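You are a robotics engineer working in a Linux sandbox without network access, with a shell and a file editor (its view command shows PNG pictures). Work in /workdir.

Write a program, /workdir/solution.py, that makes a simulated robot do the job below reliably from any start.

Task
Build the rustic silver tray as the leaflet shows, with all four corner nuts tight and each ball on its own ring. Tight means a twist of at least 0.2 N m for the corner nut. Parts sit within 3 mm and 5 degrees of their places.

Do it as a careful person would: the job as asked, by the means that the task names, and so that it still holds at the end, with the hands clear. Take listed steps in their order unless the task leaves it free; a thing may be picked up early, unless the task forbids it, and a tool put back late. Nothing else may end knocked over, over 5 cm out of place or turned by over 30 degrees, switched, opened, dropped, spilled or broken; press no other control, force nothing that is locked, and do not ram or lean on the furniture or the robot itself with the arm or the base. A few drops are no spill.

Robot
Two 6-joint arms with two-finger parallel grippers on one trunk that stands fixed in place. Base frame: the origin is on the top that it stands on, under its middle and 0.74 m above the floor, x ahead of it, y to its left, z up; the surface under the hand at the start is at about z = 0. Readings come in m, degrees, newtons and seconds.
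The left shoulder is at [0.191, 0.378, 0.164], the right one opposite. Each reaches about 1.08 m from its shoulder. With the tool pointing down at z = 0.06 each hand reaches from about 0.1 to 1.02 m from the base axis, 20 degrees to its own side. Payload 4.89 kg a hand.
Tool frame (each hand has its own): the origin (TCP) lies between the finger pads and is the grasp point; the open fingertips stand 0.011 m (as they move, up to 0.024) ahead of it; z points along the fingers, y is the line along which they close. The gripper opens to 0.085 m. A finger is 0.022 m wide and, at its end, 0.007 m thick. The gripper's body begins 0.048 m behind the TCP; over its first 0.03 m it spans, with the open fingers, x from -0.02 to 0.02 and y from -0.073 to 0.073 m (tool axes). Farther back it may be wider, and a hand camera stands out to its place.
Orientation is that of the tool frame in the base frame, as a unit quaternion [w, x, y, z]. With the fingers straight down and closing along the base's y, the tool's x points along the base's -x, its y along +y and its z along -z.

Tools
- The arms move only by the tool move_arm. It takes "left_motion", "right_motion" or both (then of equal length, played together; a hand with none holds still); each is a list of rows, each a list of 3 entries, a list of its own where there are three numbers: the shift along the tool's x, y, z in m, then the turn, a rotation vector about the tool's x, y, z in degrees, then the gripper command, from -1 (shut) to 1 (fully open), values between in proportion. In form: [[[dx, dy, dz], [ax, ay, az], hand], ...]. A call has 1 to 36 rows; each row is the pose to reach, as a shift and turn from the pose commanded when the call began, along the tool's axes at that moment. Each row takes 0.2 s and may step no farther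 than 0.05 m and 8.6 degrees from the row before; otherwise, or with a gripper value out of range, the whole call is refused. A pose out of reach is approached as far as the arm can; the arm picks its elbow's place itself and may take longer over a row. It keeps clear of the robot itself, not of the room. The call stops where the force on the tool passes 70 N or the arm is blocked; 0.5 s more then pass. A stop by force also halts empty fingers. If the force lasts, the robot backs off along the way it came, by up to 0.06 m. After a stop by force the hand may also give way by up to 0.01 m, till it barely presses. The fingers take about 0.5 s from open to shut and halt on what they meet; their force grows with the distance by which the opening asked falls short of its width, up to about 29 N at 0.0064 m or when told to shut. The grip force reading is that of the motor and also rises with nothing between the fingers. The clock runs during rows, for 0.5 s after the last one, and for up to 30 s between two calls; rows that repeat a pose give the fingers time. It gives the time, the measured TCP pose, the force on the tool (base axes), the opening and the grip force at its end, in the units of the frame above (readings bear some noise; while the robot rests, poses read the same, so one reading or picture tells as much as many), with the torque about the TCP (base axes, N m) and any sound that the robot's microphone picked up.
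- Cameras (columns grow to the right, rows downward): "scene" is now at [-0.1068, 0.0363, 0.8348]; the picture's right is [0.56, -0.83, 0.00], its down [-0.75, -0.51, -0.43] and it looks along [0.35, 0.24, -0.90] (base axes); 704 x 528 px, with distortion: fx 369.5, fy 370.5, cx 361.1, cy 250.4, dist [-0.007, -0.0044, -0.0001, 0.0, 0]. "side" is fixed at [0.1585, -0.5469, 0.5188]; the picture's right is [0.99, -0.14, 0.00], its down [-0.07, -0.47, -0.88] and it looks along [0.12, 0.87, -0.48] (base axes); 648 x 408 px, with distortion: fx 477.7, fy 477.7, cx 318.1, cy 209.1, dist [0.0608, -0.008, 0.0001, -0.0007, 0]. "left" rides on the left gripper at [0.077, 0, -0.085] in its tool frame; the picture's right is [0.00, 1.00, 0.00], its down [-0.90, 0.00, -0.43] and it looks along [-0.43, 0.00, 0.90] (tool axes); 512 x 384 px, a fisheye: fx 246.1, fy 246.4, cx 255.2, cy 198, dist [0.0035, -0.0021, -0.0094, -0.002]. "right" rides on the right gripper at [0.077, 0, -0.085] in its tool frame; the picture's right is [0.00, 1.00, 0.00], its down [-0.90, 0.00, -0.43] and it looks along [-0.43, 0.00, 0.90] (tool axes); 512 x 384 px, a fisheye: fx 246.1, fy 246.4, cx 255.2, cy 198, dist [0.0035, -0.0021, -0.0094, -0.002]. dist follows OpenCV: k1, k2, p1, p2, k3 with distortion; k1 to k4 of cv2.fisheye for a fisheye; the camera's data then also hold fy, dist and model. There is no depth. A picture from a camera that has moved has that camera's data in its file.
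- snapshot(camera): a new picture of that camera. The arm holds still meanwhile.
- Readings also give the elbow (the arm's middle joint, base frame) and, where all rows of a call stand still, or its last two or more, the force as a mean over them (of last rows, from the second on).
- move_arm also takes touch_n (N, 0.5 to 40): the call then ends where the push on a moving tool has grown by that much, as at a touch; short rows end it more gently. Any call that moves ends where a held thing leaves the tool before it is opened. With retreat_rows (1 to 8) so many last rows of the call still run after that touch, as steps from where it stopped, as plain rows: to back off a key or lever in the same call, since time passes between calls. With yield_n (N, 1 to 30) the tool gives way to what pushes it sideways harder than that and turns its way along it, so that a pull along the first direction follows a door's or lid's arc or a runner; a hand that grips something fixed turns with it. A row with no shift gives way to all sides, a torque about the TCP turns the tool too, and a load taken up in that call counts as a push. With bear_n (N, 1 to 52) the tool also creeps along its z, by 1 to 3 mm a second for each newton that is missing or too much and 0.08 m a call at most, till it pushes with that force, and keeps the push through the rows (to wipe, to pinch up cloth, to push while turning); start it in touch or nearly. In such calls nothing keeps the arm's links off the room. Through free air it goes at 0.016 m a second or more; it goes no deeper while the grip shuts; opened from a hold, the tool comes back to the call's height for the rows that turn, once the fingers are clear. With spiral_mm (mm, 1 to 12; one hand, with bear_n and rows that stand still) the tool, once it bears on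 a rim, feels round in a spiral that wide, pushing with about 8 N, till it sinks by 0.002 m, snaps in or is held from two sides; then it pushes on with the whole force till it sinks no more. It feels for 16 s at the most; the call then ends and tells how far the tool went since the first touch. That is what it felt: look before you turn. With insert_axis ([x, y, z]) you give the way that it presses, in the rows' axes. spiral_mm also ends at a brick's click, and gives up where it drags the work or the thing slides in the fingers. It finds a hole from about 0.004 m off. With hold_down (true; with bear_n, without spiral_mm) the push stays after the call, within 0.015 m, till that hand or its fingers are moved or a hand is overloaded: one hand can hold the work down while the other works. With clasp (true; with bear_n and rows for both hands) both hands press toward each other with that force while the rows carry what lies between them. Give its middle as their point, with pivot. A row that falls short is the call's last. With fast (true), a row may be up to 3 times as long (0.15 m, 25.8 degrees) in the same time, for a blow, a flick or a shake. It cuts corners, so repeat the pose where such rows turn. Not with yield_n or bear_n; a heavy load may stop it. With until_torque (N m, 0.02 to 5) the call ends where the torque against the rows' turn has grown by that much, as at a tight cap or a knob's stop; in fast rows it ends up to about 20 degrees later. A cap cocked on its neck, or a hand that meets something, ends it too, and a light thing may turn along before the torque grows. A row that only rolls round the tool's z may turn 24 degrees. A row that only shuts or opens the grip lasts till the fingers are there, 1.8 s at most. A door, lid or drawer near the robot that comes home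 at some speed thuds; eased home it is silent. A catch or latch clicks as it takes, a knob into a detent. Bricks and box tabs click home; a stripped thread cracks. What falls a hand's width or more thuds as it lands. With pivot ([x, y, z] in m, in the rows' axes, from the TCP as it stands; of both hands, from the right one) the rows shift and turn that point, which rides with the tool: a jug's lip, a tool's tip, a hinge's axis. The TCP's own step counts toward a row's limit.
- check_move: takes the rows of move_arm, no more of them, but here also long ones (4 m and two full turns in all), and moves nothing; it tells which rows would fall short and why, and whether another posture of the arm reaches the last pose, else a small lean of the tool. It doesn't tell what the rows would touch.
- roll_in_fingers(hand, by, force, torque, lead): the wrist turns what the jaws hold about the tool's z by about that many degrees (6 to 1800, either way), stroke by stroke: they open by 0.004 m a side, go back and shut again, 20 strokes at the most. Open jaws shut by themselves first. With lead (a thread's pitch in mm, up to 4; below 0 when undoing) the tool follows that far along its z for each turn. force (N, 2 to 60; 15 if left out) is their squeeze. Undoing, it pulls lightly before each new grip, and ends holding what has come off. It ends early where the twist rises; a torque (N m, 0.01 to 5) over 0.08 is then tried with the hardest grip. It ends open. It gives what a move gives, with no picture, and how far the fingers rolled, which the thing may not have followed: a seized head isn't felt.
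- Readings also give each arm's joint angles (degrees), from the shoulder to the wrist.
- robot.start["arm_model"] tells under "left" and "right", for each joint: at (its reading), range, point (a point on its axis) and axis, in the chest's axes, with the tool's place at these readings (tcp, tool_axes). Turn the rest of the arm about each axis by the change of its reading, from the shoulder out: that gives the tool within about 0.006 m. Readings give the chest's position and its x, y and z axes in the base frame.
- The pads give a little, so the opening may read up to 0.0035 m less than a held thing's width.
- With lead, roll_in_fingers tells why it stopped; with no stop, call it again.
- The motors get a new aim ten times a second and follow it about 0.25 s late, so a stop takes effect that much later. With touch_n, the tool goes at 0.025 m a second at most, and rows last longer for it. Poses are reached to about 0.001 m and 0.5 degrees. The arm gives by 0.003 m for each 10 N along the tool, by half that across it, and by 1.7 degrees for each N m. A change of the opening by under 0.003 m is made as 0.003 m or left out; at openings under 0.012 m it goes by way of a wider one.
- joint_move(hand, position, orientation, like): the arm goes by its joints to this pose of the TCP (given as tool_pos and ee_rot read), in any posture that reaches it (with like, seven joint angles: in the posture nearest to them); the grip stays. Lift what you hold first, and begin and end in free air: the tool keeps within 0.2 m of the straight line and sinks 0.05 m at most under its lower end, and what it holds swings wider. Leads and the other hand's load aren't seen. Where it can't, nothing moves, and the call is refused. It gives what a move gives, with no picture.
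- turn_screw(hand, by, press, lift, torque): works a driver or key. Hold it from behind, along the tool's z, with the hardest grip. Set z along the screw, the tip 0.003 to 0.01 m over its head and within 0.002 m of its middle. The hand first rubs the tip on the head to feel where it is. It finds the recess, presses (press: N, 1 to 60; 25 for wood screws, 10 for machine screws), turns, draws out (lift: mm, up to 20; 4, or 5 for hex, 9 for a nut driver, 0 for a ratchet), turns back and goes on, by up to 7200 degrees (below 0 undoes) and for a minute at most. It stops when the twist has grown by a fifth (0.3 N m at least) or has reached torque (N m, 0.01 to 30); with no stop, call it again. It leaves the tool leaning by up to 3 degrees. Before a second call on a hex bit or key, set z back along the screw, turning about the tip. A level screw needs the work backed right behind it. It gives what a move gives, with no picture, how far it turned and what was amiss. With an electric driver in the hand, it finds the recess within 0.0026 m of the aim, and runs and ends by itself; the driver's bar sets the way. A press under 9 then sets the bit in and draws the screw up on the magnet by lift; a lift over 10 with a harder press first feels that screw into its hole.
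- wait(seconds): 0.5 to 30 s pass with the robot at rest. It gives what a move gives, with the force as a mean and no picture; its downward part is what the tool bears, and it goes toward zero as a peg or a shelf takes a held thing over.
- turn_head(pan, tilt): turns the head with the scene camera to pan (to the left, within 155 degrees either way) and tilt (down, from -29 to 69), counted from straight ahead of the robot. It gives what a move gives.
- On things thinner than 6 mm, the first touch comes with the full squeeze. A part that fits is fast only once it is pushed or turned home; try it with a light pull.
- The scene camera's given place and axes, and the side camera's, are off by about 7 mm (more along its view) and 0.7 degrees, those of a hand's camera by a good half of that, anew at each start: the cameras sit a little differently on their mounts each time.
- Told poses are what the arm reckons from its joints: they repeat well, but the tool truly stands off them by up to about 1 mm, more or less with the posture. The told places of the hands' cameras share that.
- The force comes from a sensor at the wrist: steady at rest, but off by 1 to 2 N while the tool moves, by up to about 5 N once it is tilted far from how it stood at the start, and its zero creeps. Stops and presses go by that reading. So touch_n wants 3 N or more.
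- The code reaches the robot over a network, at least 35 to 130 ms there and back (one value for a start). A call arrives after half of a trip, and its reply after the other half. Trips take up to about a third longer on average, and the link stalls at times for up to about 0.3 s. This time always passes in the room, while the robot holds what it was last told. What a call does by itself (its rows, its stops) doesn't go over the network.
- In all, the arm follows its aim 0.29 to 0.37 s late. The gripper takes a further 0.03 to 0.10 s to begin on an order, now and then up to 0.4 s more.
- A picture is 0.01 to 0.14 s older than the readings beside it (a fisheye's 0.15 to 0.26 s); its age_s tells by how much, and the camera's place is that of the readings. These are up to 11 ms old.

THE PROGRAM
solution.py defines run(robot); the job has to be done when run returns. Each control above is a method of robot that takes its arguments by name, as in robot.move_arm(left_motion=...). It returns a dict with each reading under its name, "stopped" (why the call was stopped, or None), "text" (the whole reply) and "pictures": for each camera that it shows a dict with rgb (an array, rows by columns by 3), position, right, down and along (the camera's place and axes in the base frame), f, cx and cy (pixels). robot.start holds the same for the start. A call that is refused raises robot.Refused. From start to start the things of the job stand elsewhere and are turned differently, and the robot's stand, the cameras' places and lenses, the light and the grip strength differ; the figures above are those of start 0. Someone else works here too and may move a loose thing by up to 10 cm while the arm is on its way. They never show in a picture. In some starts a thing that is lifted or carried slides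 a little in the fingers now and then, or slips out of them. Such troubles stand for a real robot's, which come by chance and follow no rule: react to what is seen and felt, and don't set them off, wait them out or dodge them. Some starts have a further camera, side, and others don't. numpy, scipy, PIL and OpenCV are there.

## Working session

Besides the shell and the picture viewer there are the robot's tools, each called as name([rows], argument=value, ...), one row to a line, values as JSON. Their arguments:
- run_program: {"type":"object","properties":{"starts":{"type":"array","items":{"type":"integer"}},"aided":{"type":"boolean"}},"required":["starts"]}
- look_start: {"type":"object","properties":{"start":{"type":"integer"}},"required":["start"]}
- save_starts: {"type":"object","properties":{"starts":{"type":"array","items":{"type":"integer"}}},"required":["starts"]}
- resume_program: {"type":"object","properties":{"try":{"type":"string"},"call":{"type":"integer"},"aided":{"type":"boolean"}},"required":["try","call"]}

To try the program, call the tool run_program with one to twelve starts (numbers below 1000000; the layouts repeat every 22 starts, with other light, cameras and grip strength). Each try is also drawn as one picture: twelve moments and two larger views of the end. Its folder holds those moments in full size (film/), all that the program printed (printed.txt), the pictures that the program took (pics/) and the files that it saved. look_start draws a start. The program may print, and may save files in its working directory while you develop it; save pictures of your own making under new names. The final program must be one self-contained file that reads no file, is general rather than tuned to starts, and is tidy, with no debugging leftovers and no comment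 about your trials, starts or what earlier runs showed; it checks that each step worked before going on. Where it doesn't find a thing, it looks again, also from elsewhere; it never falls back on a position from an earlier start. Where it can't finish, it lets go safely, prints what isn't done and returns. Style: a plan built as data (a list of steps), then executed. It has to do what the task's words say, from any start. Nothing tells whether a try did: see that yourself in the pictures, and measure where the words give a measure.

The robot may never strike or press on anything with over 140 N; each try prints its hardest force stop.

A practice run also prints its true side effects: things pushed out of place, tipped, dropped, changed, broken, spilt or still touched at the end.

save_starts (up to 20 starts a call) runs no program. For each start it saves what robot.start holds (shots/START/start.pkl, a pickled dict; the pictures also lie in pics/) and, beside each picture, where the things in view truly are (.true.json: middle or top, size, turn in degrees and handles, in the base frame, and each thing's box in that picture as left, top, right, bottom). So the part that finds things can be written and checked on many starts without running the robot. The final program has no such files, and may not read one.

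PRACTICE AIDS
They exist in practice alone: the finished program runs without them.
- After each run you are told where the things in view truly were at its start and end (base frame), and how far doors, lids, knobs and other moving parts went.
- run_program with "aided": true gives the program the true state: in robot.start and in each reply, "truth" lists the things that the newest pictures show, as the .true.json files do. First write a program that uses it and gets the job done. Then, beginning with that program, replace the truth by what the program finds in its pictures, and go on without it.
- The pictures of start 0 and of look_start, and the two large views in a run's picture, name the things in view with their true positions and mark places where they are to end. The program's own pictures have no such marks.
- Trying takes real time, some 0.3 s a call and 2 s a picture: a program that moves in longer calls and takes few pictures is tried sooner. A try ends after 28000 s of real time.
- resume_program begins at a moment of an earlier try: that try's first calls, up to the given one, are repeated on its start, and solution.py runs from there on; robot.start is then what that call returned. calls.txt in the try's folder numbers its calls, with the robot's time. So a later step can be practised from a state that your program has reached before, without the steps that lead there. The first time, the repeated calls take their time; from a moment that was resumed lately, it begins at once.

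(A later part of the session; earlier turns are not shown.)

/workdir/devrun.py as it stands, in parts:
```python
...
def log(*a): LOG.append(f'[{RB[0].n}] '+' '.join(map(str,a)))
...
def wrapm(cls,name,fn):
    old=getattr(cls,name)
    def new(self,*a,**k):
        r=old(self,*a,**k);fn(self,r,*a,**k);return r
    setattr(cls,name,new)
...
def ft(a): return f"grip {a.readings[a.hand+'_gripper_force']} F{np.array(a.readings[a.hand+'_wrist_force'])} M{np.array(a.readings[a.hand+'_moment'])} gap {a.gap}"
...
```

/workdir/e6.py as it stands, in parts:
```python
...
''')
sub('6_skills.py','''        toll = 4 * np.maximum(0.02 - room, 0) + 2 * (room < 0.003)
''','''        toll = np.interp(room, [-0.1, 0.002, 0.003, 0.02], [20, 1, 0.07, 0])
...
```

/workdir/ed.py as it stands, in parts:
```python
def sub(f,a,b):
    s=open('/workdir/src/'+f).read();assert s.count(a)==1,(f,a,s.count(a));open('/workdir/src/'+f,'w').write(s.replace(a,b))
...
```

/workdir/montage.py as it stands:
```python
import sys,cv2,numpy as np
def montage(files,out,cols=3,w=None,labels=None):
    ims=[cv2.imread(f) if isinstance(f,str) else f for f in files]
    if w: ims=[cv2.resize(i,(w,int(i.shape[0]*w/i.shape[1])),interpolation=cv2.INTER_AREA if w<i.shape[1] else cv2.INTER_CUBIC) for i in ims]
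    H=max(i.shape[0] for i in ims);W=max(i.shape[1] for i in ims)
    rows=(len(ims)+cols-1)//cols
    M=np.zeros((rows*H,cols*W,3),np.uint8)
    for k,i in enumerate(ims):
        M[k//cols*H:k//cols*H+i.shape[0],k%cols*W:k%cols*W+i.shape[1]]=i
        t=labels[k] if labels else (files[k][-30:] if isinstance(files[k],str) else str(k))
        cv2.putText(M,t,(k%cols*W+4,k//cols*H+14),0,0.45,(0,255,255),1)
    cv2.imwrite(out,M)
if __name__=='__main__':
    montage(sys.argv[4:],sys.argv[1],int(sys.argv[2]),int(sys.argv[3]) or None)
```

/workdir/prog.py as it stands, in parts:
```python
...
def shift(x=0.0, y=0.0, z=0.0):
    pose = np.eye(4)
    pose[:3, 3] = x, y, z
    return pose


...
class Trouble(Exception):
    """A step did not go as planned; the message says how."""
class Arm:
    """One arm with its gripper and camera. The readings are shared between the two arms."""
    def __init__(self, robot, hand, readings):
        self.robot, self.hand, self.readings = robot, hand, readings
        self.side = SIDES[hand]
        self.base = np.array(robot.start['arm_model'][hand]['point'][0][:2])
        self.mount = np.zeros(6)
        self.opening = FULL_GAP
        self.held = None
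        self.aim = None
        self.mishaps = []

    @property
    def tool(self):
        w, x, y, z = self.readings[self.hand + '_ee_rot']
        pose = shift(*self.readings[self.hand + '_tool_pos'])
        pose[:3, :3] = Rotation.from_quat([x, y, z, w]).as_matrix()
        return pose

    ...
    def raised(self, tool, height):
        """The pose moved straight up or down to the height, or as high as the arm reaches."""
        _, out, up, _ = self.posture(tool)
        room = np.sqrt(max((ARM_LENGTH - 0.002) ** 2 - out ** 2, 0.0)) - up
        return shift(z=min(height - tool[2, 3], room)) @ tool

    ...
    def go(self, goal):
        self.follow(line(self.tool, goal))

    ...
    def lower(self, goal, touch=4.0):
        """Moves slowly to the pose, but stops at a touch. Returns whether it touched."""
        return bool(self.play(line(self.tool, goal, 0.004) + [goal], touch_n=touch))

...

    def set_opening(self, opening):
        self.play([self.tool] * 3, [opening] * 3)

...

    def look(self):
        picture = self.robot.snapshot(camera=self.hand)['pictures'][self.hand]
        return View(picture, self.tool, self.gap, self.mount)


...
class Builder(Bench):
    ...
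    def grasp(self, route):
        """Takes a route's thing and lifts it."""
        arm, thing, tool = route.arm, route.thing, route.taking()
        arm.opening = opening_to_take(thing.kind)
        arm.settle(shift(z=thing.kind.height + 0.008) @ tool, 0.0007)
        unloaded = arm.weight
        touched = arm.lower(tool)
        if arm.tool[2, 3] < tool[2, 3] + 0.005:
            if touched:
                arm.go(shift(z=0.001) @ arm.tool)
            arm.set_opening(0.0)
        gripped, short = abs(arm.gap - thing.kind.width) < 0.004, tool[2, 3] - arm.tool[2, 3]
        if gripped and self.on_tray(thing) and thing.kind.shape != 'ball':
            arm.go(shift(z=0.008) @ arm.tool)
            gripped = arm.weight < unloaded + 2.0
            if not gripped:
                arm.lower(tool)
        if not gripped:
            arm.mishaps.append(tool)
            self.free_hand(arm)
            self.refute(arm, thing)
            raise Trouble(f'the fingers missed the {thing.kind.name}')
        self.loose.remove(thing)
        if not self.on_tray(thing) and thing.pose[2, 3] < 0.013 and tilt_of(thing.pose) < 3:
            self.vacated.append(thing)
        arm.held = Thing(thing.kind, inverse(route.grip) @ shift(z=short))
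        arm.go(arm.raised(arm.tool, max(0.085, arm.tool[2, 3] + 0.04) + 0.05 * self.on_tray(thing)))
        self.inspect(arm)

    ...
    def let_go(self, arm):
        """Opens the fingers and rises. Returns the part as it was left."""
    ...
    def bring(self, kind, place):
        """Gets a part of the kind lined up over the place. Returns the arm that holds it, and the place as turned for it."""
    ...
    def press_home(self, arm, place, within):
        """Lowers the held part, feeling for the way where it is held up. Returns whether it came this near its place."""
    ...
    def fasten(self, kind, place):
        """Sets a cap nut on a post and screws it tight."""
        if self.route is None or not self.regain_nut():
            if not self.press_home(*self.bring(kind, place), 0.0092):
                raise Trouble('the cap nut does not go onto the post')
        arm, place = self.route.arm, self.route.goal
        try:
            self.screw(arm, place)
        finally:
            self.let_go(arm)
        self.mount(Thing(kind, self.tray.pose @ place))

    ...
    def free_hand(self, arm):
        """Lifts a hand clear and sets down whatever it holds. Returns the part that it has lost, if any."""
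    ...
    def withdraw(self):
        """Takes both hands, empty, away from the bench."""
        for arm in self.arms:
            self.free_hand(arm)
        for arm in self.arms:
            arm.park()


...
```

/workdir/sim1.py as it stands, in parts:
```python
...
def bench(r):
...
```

View /workdir/v/m1.png

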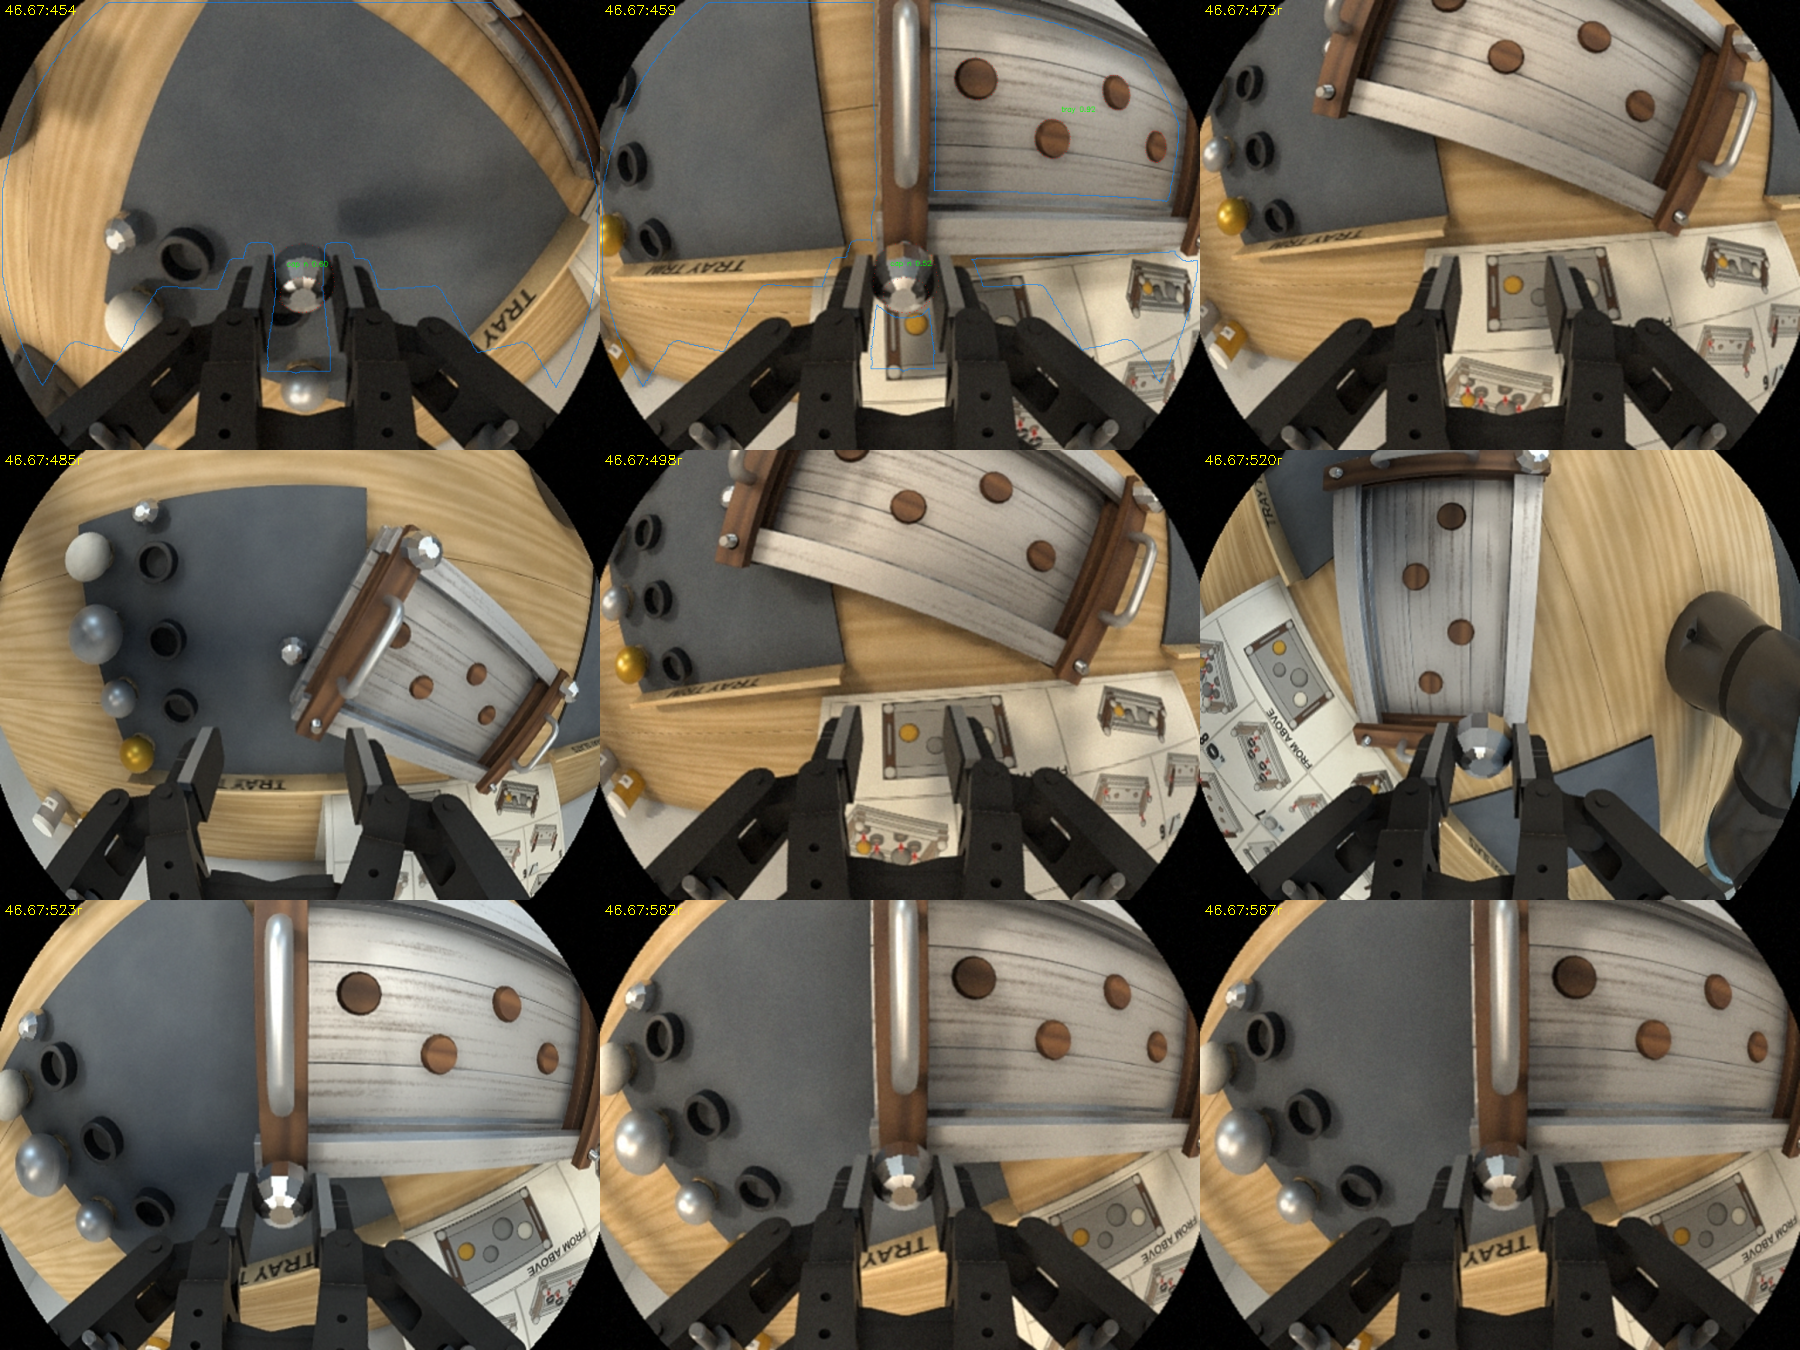

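```bash
cd /workdir; grep -n "def measure_held" -A32 src/2_vision.py; grep -n -B12 -A8 STOP runs/046_start66/log.txt | cut -c1-200
```

```text
366:def measure_held(thing, view):
367-    """A part in the fingers, fitted freely when it is first seen there, and later only if it has slid."""
368-    kind = thing.kind
369-    if not thing.score:
370-        spread = [0.003, 0.001, 0, 0, 0, 0 if is_round(kind) else 0.2]
371-        thing = fit(thing, [view], spread)
372-        if kind.shape == 'slat' and thing.score < 0.5:
373-            moved = fit(moved_lengthwise(thing, [view], 0.1), [view], spread)
374-            thing = moved if moved.score > 0.5 else thing
375-    slid = fit(thing, [view], [0.004, 0, 0.004 * is_round(kind), 0, 0, 0], (10, 6, 4, 2, 2))
376-    has_slid = np.linalg.norm(slid.pose[:3, 3] - thing.pose[:3, 3]) > 0.0015 and slid.score > match(thing, [view]) + 0.08
377-    return slid if has_slid else thing
378-
379-
380-def detect_anywhere(views, kind, middle, radius):
381-    """All that several views show of a kind near a spot, on the bench or propped up by other things."""
382-    long, found = kind.length > 0.1, []
383-    spread = [0.01, 0.01, 0.015, 0, 8 * long, 0 if is_round(kind) else 5]
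384-    pitches = [turn(y=pitch) for pitch in ((0, -12, 12) if long else (0,))]
385-    for index, z in itertools.product(range(len(views)), (MAT_TOP, 0.03, 0.055)):
386-        for guess in likely(views[index], kind, shift(*middle, z), radius, 4):
387-            guess = best_fit(guess, pitches, [views[index], views[index - 1]], spread, (12, 8, 4, 2))
388-            if long:
389-                guess = moved_lengthwise(guess, [views[index]], 0.03)
390-            if guess.score > 0.25 and not any(overlap(guess, other) and other.score > guess.score for other in found):
391-                guess = measure(guess, views)
392-                found.append(replace(guess, score=np.mean(sorted(view.rate(guess) for view in views)[1:])))
393-    return distinct(filter(sure, found))
7-   handle: (302.9,81.5,8.2 y-0.36 t0.2)0.75 (301.8,130.8,8.3 y0.27 t0.0)0.74
8-   cap nut: (430.5,66.1,7.4 y-0.00 t0.0)0.64 (261.2,35.8,7.8 y-0.00 t0.0)0.60 (174.1,57.7,7.6 y-0.00 t0.0)0.58 (324.4,24.3,7.5 y-0.00 t0.0)0.56
9-   ring: (372.2,-29.6,7.7 y-0.00 t0.0)0.86 (175.8,-25.9,7.1 y-0.00 t0.0)0.85 (298.3,-30.4,7.6 y-0.00 t0.0)0.77 (445.5,-29.8,7.3 y-0.00 t0.0)0.75
10-   white ball: (207.7,-93.5,8.8 y-0.00 t0.0)0.98
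11-   large silver ball: (281.1,-91.3,7.9 y-0.00 t0.0)0.95
12-   small silver ball: (355.0,-93.9,6.1 y-0.00 t0.0)0.88
13-   gold ball: (428.9,-94.1,6.3 y-0.00 t0.0)0.96
14-[38] ## done: find the parts
15-[38] == step 1 lay the floor within reach clock 119.5 real 291
16-[38] path 8 (295.2,331.7,0.0 y-88.79 t0.0) (365.2,331.7,0.0 y-95.29 t0.0) strain 107.34 -> 1.09
17-[40]   track True 1 (295.4,331.9,0.0 y-88.82 t0.0) 0.93
18-[42]   touch (317.2,305.4,34.9 y-88.70 t0.2) dz 3.6
19:[45]   STOP stopped in row 9 (left hand): the force on the tool passed its limit at 70 N (the readings are from after the stop); the commanded pose is now the mea
20-[49]   track True 1 (334.2,331.7,0.0 y-95.45 t0.0) 0.93
21-[49]   find_tray (334.2,331.7,0.0 y-95.45 t0.0) 0.93
22-[49] path 4 (334.2,331.7,0.0 y-95.45 t0.0) (364.2,331.7,0.0 y-95.45 t0.0) strain 10.05 -> 1.11
23-[51]   track True 1 (334.3,331.7,0.0 y-95.41 t0.0) 0.93
24-[53]   touch (316.2,360.9,35.1 y-20.62 t0.1) dz 3.8
25-[60]   track True 1 (363.5,331.2,0.0 y-95.46 t0.0) 0.94
26-[60]   find_tray (363.5,331.2,0.0 y-95.46 t0.0) 0.94
27-[60] path 1 (363.5,331.2,0.0 y-95.46 t0.0) (363.5,331.2,0.0 y-95.46 t0.0) strain 1.13 -> 1.13
```

```bash
cd /workdir; cat src/4_grips.py; grep -h "pressed" runs/04[0-9]_*/log.txt runs/03[4-7]_*/log.txt | awk '{print $3,$4}' | sort -k2 -n | uniq -c | awk '{printf "%s:%s×%s ", $2,$3,$1}'
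```

```text
# ---------------------------------------------------------------- choosing a grip

def blocks(thing):
    """Rounded boxes (pose, half sizes, rounding) that cover a thing."""
    kind = thing.kind
    if kind.upright:
        return blocks(Thing(kind.upright, thing.pose @ stance(kind)))
    middle = thing.pose @ shift(z=kind.height / 2)
    if is_round(kind):
        return [(middle, [0, 0, 0], kind.width / 2)]
    found = [(middle, [kind.length / 2, kind.width / 2, kind.height / 2], 0.0)]
    if kind is HANDLE:
        found.append((thing.pose @ shift(z=BAR_HEIGHT - 0.012), [BAR_HALF, 0, 0.012], BAR_RADIUS))
    if kind.shape in ('floor', 'tray'):
        found = [(thing.pose @ shift(*post), [0, 0, POST_TOP - POST_RADIUS], POST_RADIUS) for post in POSTS]
    return found


class Obstacles:
    def __init__(self, things, extra=()):
        poses, halves, roundings = zip(*[block for thing in things for block in blocks(thing)], *extra)
        self.frames, self.halves, self.roundings = inverse(poses), np.array(halves), np.array(roundings)

    def distance(self, points):
        """The least distance of the points from the obstacles; below zero one is inside."""
        local = points @ self.frames[:, :3, :3].transpose(0, 2, 1) + self.frames[:, None, :3, 3]
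        beyond = abs(local) - self.halves[:, None]
        distances = np.linalg.norm(np.maximum(beyond, 0), axis=2) + np.minimum(beyond.max(axis=2), 0)
        return (distances - self.roundings[:, None]).min()


@functools.lru_cache
def hand_points(gap):
    """Points all over the gripper, its camera and the wrist, in the tool frame."""
    solids = gripper_boxes(gap) + [box([0.06, -0.02, -0.11], [0.095, 0.02, -0.07]),
                                   box([-0.035, -0.035, -0.28], [0.035, 0.035, -0.12])]
    return np.vstack([np.vstack([solid, (solid[:4] + solid[4:]) / 2, (solid[::2] + solid[1::2]) / 2]) for solid in solids])


def is_lopsided(kind):
    return kind.upright in (NUT, HANDLE) and not is_round(kind)


def grips(kind, ends_too=False):
    """Ways to hold a part: (cost, the tool's pose in the part's frame). Just to move it, its ends will do too."""
    offsets = {0.28: [0.045, 0.03, 0.06, 0.0], 0.18: [0.0, -0.015, 0.015]}.get(kind.length, [0.0])
    ends = [share * kind.length for share in (0.23, -0.23, 0.36, -0.36) if ends_too and kind.length > 0.1]
    if kind.shape == 'ball' or kind.upright is NUT:
        middle, lowest = kind.height / 2, kind.height / 2 - (0.008 if kind.upright else 0.012)
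    elif kind.upright:
        middle, lowest = kind.height - 0.007, kind.height - 0.013
    else:
        middle, lowest = 0.007, 0.003 if kind is NUT else 0.001
    facings = (0, 180) if is_lopsided(kind) else (0,)
    for offset, facing, lean in itertools.product(offsets + ends, facings, (0, 12, -12, 24, -24, 34)):
        depth = (middle - lowest - 0.011 * abs(np.sin(np.radians(lean)))) / np.cos(np.radians(lean))
        grip = shift(offset, 0, middle) @ turn(z=facing) @ turn(x=180) @ turn(y=lean) @ shift(z=depth - finger_reach(kind.width))
        yield 0.08 * abs(lean) + 15 * abs(offset - offsets[0]) + 1.5 * (offset in ends), grip


def spins(kind):
    """The turns about its upright axis under which a part looks the same."""
    step = 15 if is_round(kind) else 360 if is_lopsided(kind) else 180
    return [turn(z=angle) for angle in range(0, 360, step)]


def landings(kind, spot):
    """The poses in which a part can be let go at a spot; a toppled one falls upright the last bit by itself.

    A cap nut that has rolled far over is turned back in stages, by way of the other poses in which it rests.
    """
    angles = [angle for angle in {NUT: [28, 90, 121, 180], HANDLE: [28]}.get(kind.upright, [45]) if angle <= kind.tip]
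    return [spot @ spin @ tipped(part_of(kind), angle) @ inverse(stance(kind))
            for angle in angles or [0] for spin in spins(part_of(kind))]


def awkwardness(kind, goal, tool):
    """The cost of leaving a part on the bench in the goal's pose, with the tool in its pose."""
    tip = np.degrees(np.arccos(np.clip((goal @ stance(kind))[2, 2], -1, 1)))
    drop = off_the_bench(tool, opening_to_leave(kind), 0.0)[2, 3] - tool[2, 3]
    return 0.1 * tilt_of(tool) + 0.2 * max(0.0, tip - 45) + (np.inf if drop > 0.012 else 0.0)


def off_the_bench(tool, gap, top):
    """The tool's pose, lifted if need be so that the fingers clear a top of this height."""
    return shift(z=max(0.0, top + 0.001 - apply(tool, hand_points(gap))[:, 2].min())) @ tool


def strain(arm, tool, gap, obstacles):
    """The cost of coming straight down to a pose with the fingers this wide; infinite if it can't be done."""
    leeway = min(arm.leeway(tool), arm.leeway(shift(z=max(0.03, 0.115 - tool[2, 3])) @ tool))
    room = obstacles.distance(apply(tool, hand_points(gap))) if leeway > 0 else -1.0
    if room < -0.002:
        return np.inf
    mishaps = sum(apart(tool, other) < 0.09 and abs(wrap(yaw_of(tool) - yaw_of(other))) < 45 for other in arm.mishaps)
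    return 400 * max(0.0, 0.007 - room) + 10 * max(0.0, 0.03 - room) + 100 * max(0.0, 0.012 - leeway) + 1.5 * mishaps


def opening_to_take(kind):
    return kind.width + 0.01


def opening_to_leave(kind):
    return kind.width + 0.008


def holding_frame(thing):
    """The frame in which a lying part is gripped. The jaws follow half of a slat's roll and undo the rest."""
    roll = np.degrees(np.arcsin(thing.pose[2, 1]))
    middle = shift(z=thing.kind.height / 2)
    return thing.pose @ middle @ turn(x=-roll / 2) @ inverse(middle)


@dataclass
class Route:
    """How one arm takes a thing, under which spin and by which grip, and the pose in which it leaves it."""
    cost: float
    arm: Arm
    thing: Thing
    spin: np.ndarray
    grip: np.ndarray
    goal: np.ndarray

    def taking(self):
        """The tool's pose at the pick."""
        return off_the_bench(holding_frame(self.thing) @ self.spin @ self.grip, opening_to_take(self.thing.kind), 0.0)


def best_route(arms, thing, goals, at_pick, at_goal, drawback, ends_too=False):
    """The cheapest way for one arm to bring a thing to one of the goals, or None."""
    kind, frame, routes = thing.kind, holding_frame(thing), []
    for arm, (cost, grip) in itertools.product(arms, grips(kind, ends_too)):
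        if routes and cost > min(route.cost for route in routes):
            continue
        picks = [strain(arm, tool, opening_to_take(kind) + 0.004, at_pick) + 0.002 * abs(yaw_of(tool))
                 for tool in (frame @ spin @ grip for spin in spins(kind))]
        if min(picks) < np.inf:
            places = [strain(arm, goal @ grip, opening_to_leave(kind), at_goal) + drawback(arm, goal, goal @ grip)
                      for goal in goals]
            cost += min(picks) + min(places) + 2 * apart(goals[0], shift(*arm.base))
            routes.append(Route(cost, arm, thing, spins(kind)[np.argmin(picks)], grip, goals[np.argmin(places)]))
    return min((route for route in routes if route.cost < np.inf), key=lambda route: route.cost, default=None)
True:-1.9×1 True:-1.4×1 True:-1.0×3 True:-0.9×2 True:-0.8×2 True:-0.7×4 True:-0.5×2 True:-0.4×2 True:-0.3×4 True:-0.2×2 True:-0.1×5 True:-0.0×1 True:0.1×5 True:0.2×2 True:0.3×4 True:0.4×5 True:0.5×3 True:0.6×2 True:0.7×1 True:0.8×2 True:1.0×1 True:1.1×5 True:1.2×1 True:1.3×1 True:1.4×1 True:1.5×3 True:1.7×1 True:1.9×2 True:2.0×2 False:2.9×1 False:3.0×1 True:3.1×1 True:6.1×1 True:6.4×1 True:6.6×1 True:6.7×5 True:6.8×2 True:6.9×6 True:7.0×4 True:7.1×12 True:7.2×7 True:7.3×5 True:7.4×6 True:7.5×4 True:7.6×2 True:7.7×4 True:7.8×5 True:7.9×2 True:8.1×4 True:8.2×1 True:8.3×1 True:8.5×4 True:8.6×4 True:8.8×1 True:8.9×2 True:9.0×1 False:9.3×1 False:17.0×1 False:17.1×1 
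```

```bash
cd /workdir; cp -r src src_v6; python3 - <<'E'
from ed import *
sub('3_arm.py',"""        self.aim = None
        self.mishaps = []
""","""        self.aim = None
        self.free_weight = 0.0
        self.mishaps = []
""")
sub('3_arm.py',"""    def set_opening(self, opening):""","""    def is_anchored(self):
        \"\"\"Pulls lightly. Returns whether the thing in the fingers is fast to the tray, and if so goes down again.\"\"\"
        low = self.tool
        self.go(shift(z=0.008) @ low)
        anchored = self.weight > self.free_weight + 2.0
        if anchored:
            self.lower(low)
        return anchored

    def set_opening(self, opening):""")
sub('3_arm.py',"""    def look(self):
        picture""","""    def look(self):
        self.free_weight = self.weight
        picture""")
sub('6_skills.py',"""        unloaded = arm.weight
""","")
sub('6_skills.py',"""            arm.go(shift(z=0.008) @ arm.tool)
            gripped = arm.weight < unloaded + 2.0
            if not gripped:
                arm.lower(tool)
""","""            gripped = not arm.is_anchored()
""")
sub('6_skills.py',"""            if not self.press_home(*self.bring(kind, place), 0.0092):
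                raise Trouble('the cap nut does not go onto the post')
""","""            arm, turned = self.bring(kind, place)
            if not self.press_home(arm, turned, 0.0092) and not arm.is_anchored():
                raise Trouble('the cap nut does not go onto the post')
""")
sub('6_skills.py',"""        \"\"\"Takes both hands, empty, away from the bench.\"\"\"
        for arm in self.arms:
            self.free_hand(arm)
""","""        \"\"\"Takes both hands, empty, away from the bench. What a hand can't carry off, it sets down where it is.\"\"\"
        for arm in self.arms:
            try:
                self.free_hand(arm)
            finally:
                if arm.held:
                    arm.lower(arm.raised(arm.tool, 0.02))
                    self.let_go(arm)
""")
E
cat >> devrun.py <<'E'
wrapm(Arm,'is_anchored',lambda s,r:log('  anchored',r,'free %.1f'%s.free_weight,ft(s)))
Arm.free_weight=0.0
E
cat st.sh; python3 build.py; cat > solution.py <<'E'
import sys; sys.path.insert(0,'/workdir')
from prog import *
def run(robot):
    rd=dict(robot.start);a=Arm(robot,'left',rd);a.opening=0.0
    print('start',rd['left_wrist_force'],a.tool[:3,3])
    for k in range(6):
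        a.go(shift(z=.002)@a.tool);print(a.tool[:3,3].round(4),rd['left_wrist_force'],rd['left_moment'],a.gap)
E
```

```text
#!/bin/bash
# st.sh "args of devrun.go"
cd /workdir; python3 build.py
printf 'import sys; sys.path.insert(0,"/workdir")\nimport devrun\ndef run(robot): devrun.go(robot,%s)\n' "$1" > solution.py
```

resume_program(try="046_start67", call=465, aided=true)

```text
start 67: the program ran to its end; ended at 1025 s after 6 calls; force stops 0; side effects: tray nut1 is still touched; picture: runs/047_start67/film.png
truly, at the start (base frame, m): plank floor middle [0.322, 0.319, 0.035], turned -8.0 degrees; long slat middle [0.318, 0.53, 0.014], turned 0.0 degrees; long slat middle [0.318, 0.576, 0.014], turned 0.0 degrees; long slat middle [0.318, 0.622, 0.014], turned 0.0 degrees; long slat middle [0.318, 0.668, 0.014], turned 0.0 degrees; short slat middle [0.303, 0.714, 0.014], turned 0.0 degrees; short slat middle [0.277, 0.775, 0.014], turned -173.0 degrees; tray handle middle [0.303, 0.132, 0.03], turned 0.0 degrees; tray handle middle [0.303, 0.082, 0.03], turned 0.0 degrees; ball ring middle [0.226, -0.029, 0.016], turned -90.0 degrees; white plastered ball middle [0.208, -0.093, 0.033], turned -90.0 degrees; ball ring middle [0.299, -0.029, 0.016], turned -90.0 degrees; large silver ball middle [0.281, -0.093, 0.039], turned -90.0 degrees; ball ring middle [0.372, -0.029, 0.016], turned -90.0 degrees; small silver ball middle [0.354, -0.093, 0.029], turned -90.0 degrees; ball ring middle [0.445, -0.029, 0.016], turned -90.0 degrees
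truly, at the end (base frame, m): plank floor middle [0.386, 0.33, 0.035], turned 84.0 degrees; long slat middle [0.312, 0.337, 0.018], turned -96.0 degrees; long slat middle [0.461, 0.323, 0.018], turned 85.0 degrees; long slat middle [0.461, 0.322, 0.042], turned 84.0 degrees; long slat middle [0.312, 0.337, 0.042], turned -96.0 degrees; short slat middle [0.375, 0.206, 0.03], turned -6.0 degrees; short slat middle [0.399, 0.455, 0.03], turned 174.0 degrees; tray handle middle [0.398, 0.454, 0.07], turned -6.0 degrees; tray handle middle [0.375, 0.205, 0.07], turned 175.0 degrees; ball ring middle [0.226, -0.029, 0.016], turned -90.0 degrees; white plastered ball middle [0.208, -0.093, 0.033], turned -90.0 degrees; ball ring middle [0.299, -0.029, 0.016], turned -90.0 degrees; large silver ball middle [0.281, -0.093, 0.039], turned -90.0 degrees; ball ring middle [0.372, -0.029, 0.016], turned -90.0 degrees; small silver ball middle [0.354, -0.093, 0.029], turned -90.0 degrees; ball ring middle [0.445, -0.029, 0.016], turned -90.0 degrees
start [-1.0, 0.4, 3.7] [0.449  0.1981 0.0949]
[0.449  0.1981 0.0952] [-0.4, 0.3, 0.5] [-0.04, -0.05, 0.01] 0.0268
[0.4491 0.1983 0.0978] [-0.3, -0.3, -0.4] [0.05, -0.03, 0.0] 0.0268
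[0.449  0.1982 0.0998] [-0.7, -0.3, -0.3] [0.03, -0.1, 0.0] 0.0268
[0.449  0.1982 0.1016] [0.0, 0.4, -0.2] [-0.05, -0.01, -0.01] 0.0268
[0.4488 0.1982 0.1037] [-0.3, 0.0, -0.2] [0.01, -0.05, 0.0] 0.0268
[0.4488 0.1982 0.1053] [-0.4, -0.1, -0.1] [0.03, -0.05, 0.0] 0.0268
```

```bash
cd /workdir; cat > solution.py <<'E'
import sys; sys.path.insert(0,'/workdir')
from prog import *
def run(robot):
    rd=dict(robot.start);a=Arm(robot,'left',rd);a.opening=0.0
    print(robot.start['text'][:900])
    a.look();robot.snapshot(camera='scene')
E
```

```text
(no output)
```

resume_program(try="046_start67", call=466)

```text
start 67: the program ran to its end; ended at 1018 s after 2 calls; force stops 0; side effects: tray nut1 is still touched; tray nut2 does not stay where it was left; picture: runs/048_start67/film.png
truly, at the start (base frame, m): plank floor middle [0.322, 0.319, 0.035], turned -8.0 degrees; long slat middle [0.318, 0.53, 0.014], turned 0.0 degrees; long slat middle [0.318, 0.576, 0.014], turned 0.0 degrees; long slat middle [0.318, 0.622, 0.014], turned 0.0 degrees; long slat middle [0.318, 0.668, 0.014], turned 0.0 degrees; short slat middle [0.303, 0.714, 0.014], turned 0.0 degrees; short slat middle [0.277, 0.775, 0.014], turned -173.0 degrees; tray handle middle [0.303, 0.132, 0.03], turned 0.0 degrees; tray handle middle [0.303, 0.082, 0.03], turned 0.0 degrees; ball ring middle [0.226, -0.029, 0.016], turned -90.0 degrees; white plastered ball middle [0.208, -0.093, 0.033], turned -90.0 degrees; ball ring middle [0.299, -0.029, 0.016], turned -90.0 degrees; large silver ball middle [0.281, -0.093, 0.039], turned -90.0 degrees; ball ring middle [0.372, -0.029, 0.016], turned -90.0 degrees; small silver ball middle [0.354, -0.093, 0.029], turned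 -90.0 degrees; ball ring middle [0.445, -0.029, 0.016], turned -90.0 degrees
truly, at the end (base frame, m): plank floor middle [0.391, 0.323, 0.064], turned 88.0 degrees; long slat middle [0.323, 0.323, 0.028], turned -92.0 degrees; long slat middle [0.468, 0.32, 0.067], turned 88.0 degrees; long slat middle [0.462, 0.321, 0.09], turned 88.0 degrees; long slat middle [0.317, 0.325, 0.051], turned -92.0 degrees; short slat middle [0.388, 0.198, 0.065], turned -2.0 degrees; short slat middle [0.397, 0.447, 0.053], turned 179.0 degrees; tray handle middle [0.387, 0.449, 0.091], turned -1.0 degrees; tray handle middle [0.378, 0.2, 0.104], turned 179.0 degrees; ball ring middle [0.226, -0.029, 0.016], turned -90.0 degrees; white plastered ball middle [0.208, -0.093, 0.033], turned -90.0 degrees; ball ring middle [0.299, -0.029, 0.016], turned -90.0 degrees; large silver ball middle [0.281, -0.093, 0.039], turned -90.0 degrees; ball ring middle [0.372, -0.029, 0.016], turned -90.0 degrees; small silver ball middle [0.354, -0.093, 0.029], turned -90.0 degrees; ball ring middle [0.445, -0.029, 0.016], turned -90.0 degrees
clock: 1017.6
left_tool_pos: [0.4483, 0.1985, 0.1484]
left_ee_rot: [-0.002, 0.051, 0.999, -0.001]
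left_wrist_force: [-0.3, 1.2, -5.4]
left_mean force: [-0.91, 1.37, -4.86]
left_moment: [-0.11, -0.01, 0.0]
left_finger_gap: 0.0268
left_gripper_force: 31.8
left_joint angles: [12.2, -1.5, 0.0, 121.9, 120.1, 89.9, 6.4]
left_elbow: [0.0482, 0.4159, 0.5891]
right_tool_pos: [-0.3561, -0.6599, 0.2996]
right_ee_rot: [-0.002, 0.993, 0.122, 0.001]
right_wrist_force: [0.3, 0.5, -0.3]
right_mean force: [0.1, 0.64, -0.4]
right_moment: [-0.07, 0.03, 0.0]
right_finger_gap: 0.0848
right_gripper_force: 0.1
right_joint angles: [-166.1, -3.7, 0.0, 100.5, 96.7, 90.2, -0.1]
right_elbow: [0.088, -0.4199, 0.588]
left joints allow a turn about the tool's z of: [180.0, -160.0]
chest position: [0.0, -0.0, 0.1639]
chest axes: [[1.0, 0.0, -0.0001], [0.0, 1.0, 0.0], [0.0001, 0.0, 1.0]]
head pan, tilt: [26.5, 66.2]
```

```bash
cd /workdir; ls runs/048_start67/pics runs/047_start67/film; python3 - <<'E'
from off import *
import glob,cv2
fs=sorted(glob.glob('runs/048_start67/pics/*.png'))
fs=[f for f in fs if 'left' in f or 'side' in f][-2:]+sorted(glob.glob('runs/047_start67/film/*.png'))[-1:]
print(fs)
montage([cv2.imread(f)[...,::-1].copy() for f in fs],'v/m1.png',3,600,fs)
E
```

```text
runs/047_start67/film:
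00_0s.png
01_36s.png
02_76s.png
03_153s.png
04_209s.png
05_265s.png
06_338s.png
07_418s.png
08_518s.png
09_683s.png
10_843s.png
11_1025s.png

runs/048_start67/pics:
514_left.json
514_left.png
515_scene.json
515_scene.png
['runs/048_start67/pics/514_left.png', 'runs/047_start67/film/11_1025s.png']
```

View /workdir/v/m1.png

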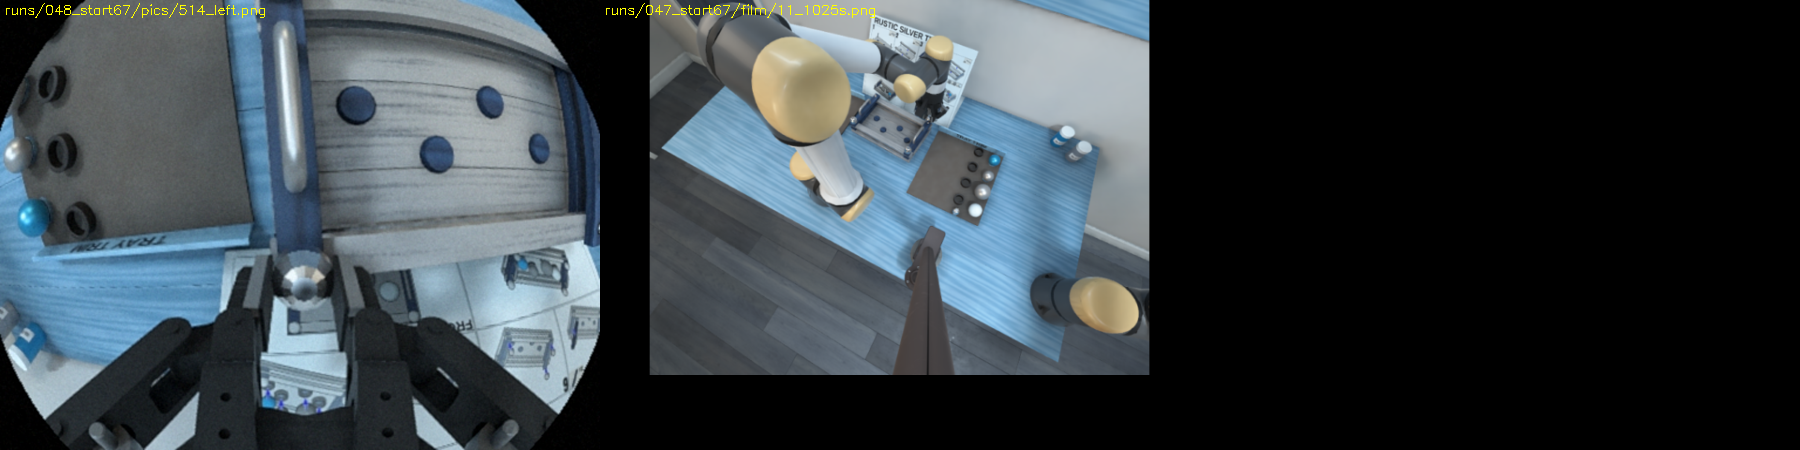

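```bash
cd /workdir; cat > solution.py <<'E'
import sys; sys.path.insert(0,'/workdir')
from prog import *
def run(robot):
    rd=dict(robot.start);a=Arm(robot,'left',rd);a.opening=0.0;a.free_weight=.3
    o=a.lower
    def lw(g):
        print('pull',rd['left_wrist_force'],a.tool[:3,3]);return o(g)
    a.lower=lw
    r=a.is_anchored();print(r,rd['left_wrist_force'],a.tool[:3,3])
    if not r:
        a.go(shift(z=.04)@a.tool);print(rd['left_wrist_force'])
E
```

```text
(no output)
```

resume_program(try="046_start67", call=465)

```text
start 67: the program ran to its end; ended at 1019 s after 2 calls; force stops 0; side effects: tray nut1 is still touched; picture: runs/049_start67/film.png
truly, at the start (base frame, m): plank floor middle [0.322, 0.319, 0.035], turned -8.0 degrees; long slat middle [0.318, 0.53, 0.014], turned 0.0 degrees; long slat middle [0.318, 0.576, 0.014], turned 0.0 degrees; long slat middle [0.318, 0.622, 0.014], turned 0.0 degrees; long slat middle [0.318, 0.668, 0.014], turned 0.0 degrees; short slat middle [0.303, 0.714, 0.014], turned 0.0 degrees; short slat middle [0.277, 0.775, 0.014], turned -173.0 degrees; tray handle middle [0.303, 0.132, 0.03], turned 0.0 degrees; tray handle middle [0.303, 0.082, 0.03], turned 0.0 degrees; ball ring middle [0.226, -0.029, 0.016], turned -90.0 degrees; white plastered ball middle [0.208, -0.093, 0.033], turned -90.0 degrees; ball ring middle [0.299, -0.029, 0.016], turned -90.0 degrees; large silver ball middle [0.281, -0.093, 0.039], turned -90.0 degrees; ball ring middle [0.372, -0.029, 0.016], turned -90.0 degrees; small silver ball middle [0.354, -0.093, 0.029], turned -90.0 degrees; ball ring middle [0.445, -0.029, 0.016], turned -90.0 degrees
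truly, at the end (base frame, m): plank floor middle [0.387, 0.329, 0.035], turned 85.0 degrees; long slat middle [0.312, 0.336, 0.018], turned -96.0 degrees; long slat middle [0.462, 0.323, 0.018], turned 85.0 degrees; long slat middle [0.462, 0.322, 0.042], turned 85.0 degrees; long slat middle [0.312, 0.336, 0.042], turned -95.0 degrees; short slat middle [0.376, 0.205, 0.03], turned -6.0 degrees; short slat middle [0.399, 0.454, 0.03], turned 175.0 degrees; tray handle middle [0.399, 0.453, 0.07], turned -5.0 degrees; tray handle middle [0.376, 0.205, 0.07], turned 175.0 degrees; ball ring middle [0.226, -0.029, 0.016], turned -90.0 degrees; white plastered ball middle [0.208, -0.093, 0.033], turned -90.0 degrees; ball ring middle [0.299, -0.029, 0.016], turned -90.0 degrees; large silver ball middle [0.281, -0.093, 0.039], turned -90.0 degrees; ball ring middle [0.372, -0.029, 0.016], turned -90.0 degrees; small silver ball middle [0.354, -0.093, 0.029], turned -90.0 degrees; ball ring middle [0.445, -0.029, 0.016], turned -90.0 degrees
False [-0.2, 0.3, 0.0] [0.4489 0.1982 0.1018]
[0.0, 0.2, -0.1]
```

```bash
cd /workdir; cat > solution.py <<'E'
import sys; sys.path.insert(0,'/workdir')
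from prog import *
def run(robot):
    print(robot.start['text'][:1100])
    robot.snapshot(camera='left');robot.snapshot(camera='scene')
E
```

```text
(no output)
```

resume_program(try="046_start66", call=45)

```text
start 66: the program ran to its end; ended at 163 s after 2 calls; force stops 1, the hardest at 70 N; side effects: tray floor is still touched; picture: runs/050_start66/film.png
truly, at the start (base frame, m): plank floor middle [0.296, 0.332, 0.035], turned -89.0 degrees; long slat middle [0.318, 0.53, 0.014], turned 0.0 degrees; long slat middle [0.318, 0.576, 0.014], turned 0.0 degrees; long slat middle [0.318, 0.622, 0.014], turned 0.0 degrees; long slat middle [0.318, 0.668, 0.014], turned 0.0 degrees; short slat middle [0.303, 0.714, 0.014], turned 0.0 degrees; short slat middle [0.353, 0.778, 0.014], turned 174.0 degrees; tray handle middle [0.303, 0.132, 0.03], turned 0.0 degrees; tray handle middle [0.303, 0.082, 0.03], turned 0.0 degrees; ball ring middle [0.177, -0.024, 0.016], turned 119.0 degrees; white plastered ball middle [0.208, -0.093, 0.033], turned -90.0 degrees; ball ring middle [0.299, -0.029, 0.016], turned -90.0 degrees; large silver ball middle [0.281, -0.093, 0.039], turned -90.0 degrees; ball ring middle [0.372, -0.029, 0.016], turned -90.0 degrees; small silver ball middle [0.354, -0.093, 0.029], turned -90.0 degrees; ball ring middle [0.445, -0.029, 0.016], turned -90.0 degrees
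truly, at the end (base frame, m): plank floor middle [0.335, 0.332, 0.035], turned -96.0 degrees; long slat middle [0.318, 0.53, 0.014], turned 0.0 degrees; long slat middle [0.318, 0.576, 0.014], turned 0.0 degrees; long slat middle [0.318, 0.622, 0.014], turned 0.0 degrees; long slat middle [0.318, 0.668, 0.014], turned 0.0 degrees; short slat middle [0.303, 0.714, 0.014], turned 0.0 degrees; short slat middle [0.353, 0.778, 0.014], turned 174.0 degrees; tray handle middle [0.303, 0.132, 0.03], turned 0.0 degrees; tray handle middle [0.303, 0.082, 0.03], turned 0.0 degrees; ball ring middle [0.177, -0.024, 0.016], turned 119.0 degrees; white plastered ball middle [0.208, -0.093, 0.033], turned -90.0 degrees; ball ring middle [0.299, -0.029, 0.016], turned -90.0 degrees; large silver ball middle [0.281, -0.093, 0.039], turned -90.0 degrees; ball ring middle [0.372, -0.029, 0.016], turned -90.0 degrees; small silver ball middle [0.354, -0.093, 0.029], turned -90.0 degrees; ball ring middle [0.445, -0.029, 0.016], turned -90.0 degrees
clock: 162.9
left_tool_pos: [0.3534, 0.3033, 0.0361]
left_ee_rot: [0.001, 0.74, 0.673, 0.001]
left_wrist_force: [1.5, 0.3, 0.0]
left_moment: [0.04, -0.08, -0.07]
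left_finger_gap: 0.0265
left_gripper_force: 44.7
left_joint angles: [-3.4, -7.9, 0.0, 149.5, 141.8, 89.9, -98.8]
left_elbow: [0.002, 0.4089, 0.5851]
right_tool_pos: [-0.3549, -0.6618, 0.2959]
right_ee_rot: [0.0, 0.993, 0.122, 0.002]
right_wrist_force: [-0.7, -0.5, 0.2]
right_moment: [0.08, -0.1, -0.01]
right_finger_gap: 0.0853
right_gripper_force: 0.0
right_joint angles: [-166.0, -3.7, 0.0, 101.0, 97.1, 90.0, 0.0]
right_elbow: [0.0881, -0.4201, 0.5879]
left joints allow a turn about the tool's z of: [70.0, -270.0]
chest position: [0.0002, -0.0, 0.164]
chest axes: [[1.0, 0.0, 0.0], [0.0, 1.0, 0.0], [0.0, 0.0, 1.0]]
head pan, tilt: [38.7, 60.6]
stops so far: 1, the hardest at 70 N
stopped in row 9 (left hand): the force on the tool passed its limit at 70 N (the readings are from after the stop); the commanded pose is now the measured one
```

```bash
cd /workdir; python3 - <<'E'
from off import *
import glob,cv2
fs=sorted(glob.glob('runs/050_start66/pics/*.png'))[-2:]
montage([cv2.imread(f) for f in fs],'v/m1.png',2,800,fs)
E
sed -n 38,47p runs/046_start66/calls.txt; grep -h "STOP" runs/0[34]*/log.txt | cut -c1-150 | tail -20
```

```text
38 119.6 s snapshot
39 153.0 s move_arm
40 153.1 s snapshot
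41 155.6 s move_arm
42 157.3 s move_arm
43 158.9 s move_arm
44 160.4 s move_arm
45 162.9 s move_arm
46 164.5 s move_arm
47 166.5 s move_arm
[584]   STOP stopped in row 15 (right hand): the force on the tool passed its limit at 70 N (the readings are from after the stop); the commanded pose
[585]   STOP stopped in row 1 (right hand): the held thing left the tool; the commanded pose is now the measured one
[75]   STOP stopped in row 6 (left hand): the held thing left the tool; the commanded pose is now the measured one
[53]   STOP stopped in row 1 (left hand): the force on the tool passed its limit at 70 N (the readings are from after the stop); the commanded pose is
[69]   STOP stopped in row 7 (left hand): the held thing left the tool; the commanded pose is now the measured one
[250]   STOP stopped in row 3 (left hand): the held thing left the tool; the commanded pose is now the measured one
[214]   STOP stopped in row 5 (left hand): the held thing left the tool; the commanded pose is now the measured one
[222]   STOP stopped in row 5 (right hand): the held thing left the tool; the commanded pose is now the measured one
[45]   STOP stopped in row 9 (left hand): the force on the tool passed its limit at 70 N (the readings are from after the stop); the commanded pose is
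[490]   STOP stopped in row 7 (right hand): the force on the tool passed its limit at 70 N (the readings are from after the stop); the commanded pose 
[578]   STOP stopped in row 9 (left hand): the force on the tool passed its limit at 74 N (the readings are from after the stop); the commanded pose i
[583]   STOP stopped in row 9 (left hand): the held thing left the tool; the commanded pose is now the measured one
[585]   STOP stopped in row 9 (left hand): the held thing left the tool; the commanded pose is now the measured one
[587]   STOP stopped in row 9 (left hand): the force on the tool passed its limit at 70 N (the readings are from after the stop); the commanded pose i
[182]   STOP stopped in row 4 (left hand): the held thing left the tool; the commanded pose is now the measured one
[479]   STOP stopped in row 4 (right hand): the held thing left the tool; the commanded pose is now the measured one
[87]   STOP stopped in row 5 (left hand): the held thing left the tool; the commanded pose is now the measured one
[184]   STOP stopped in row 5 (left hand): the held thing left the tool; the commanded pose is now the measured one
[101]   STOP stopped in row 4 (right hand): the held thing left the tool; the commanded pose is now the measured one
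[210]   STOP stopped in row 5 (right hand): the held thing left the tool; the commanded pose is now the measured one
```

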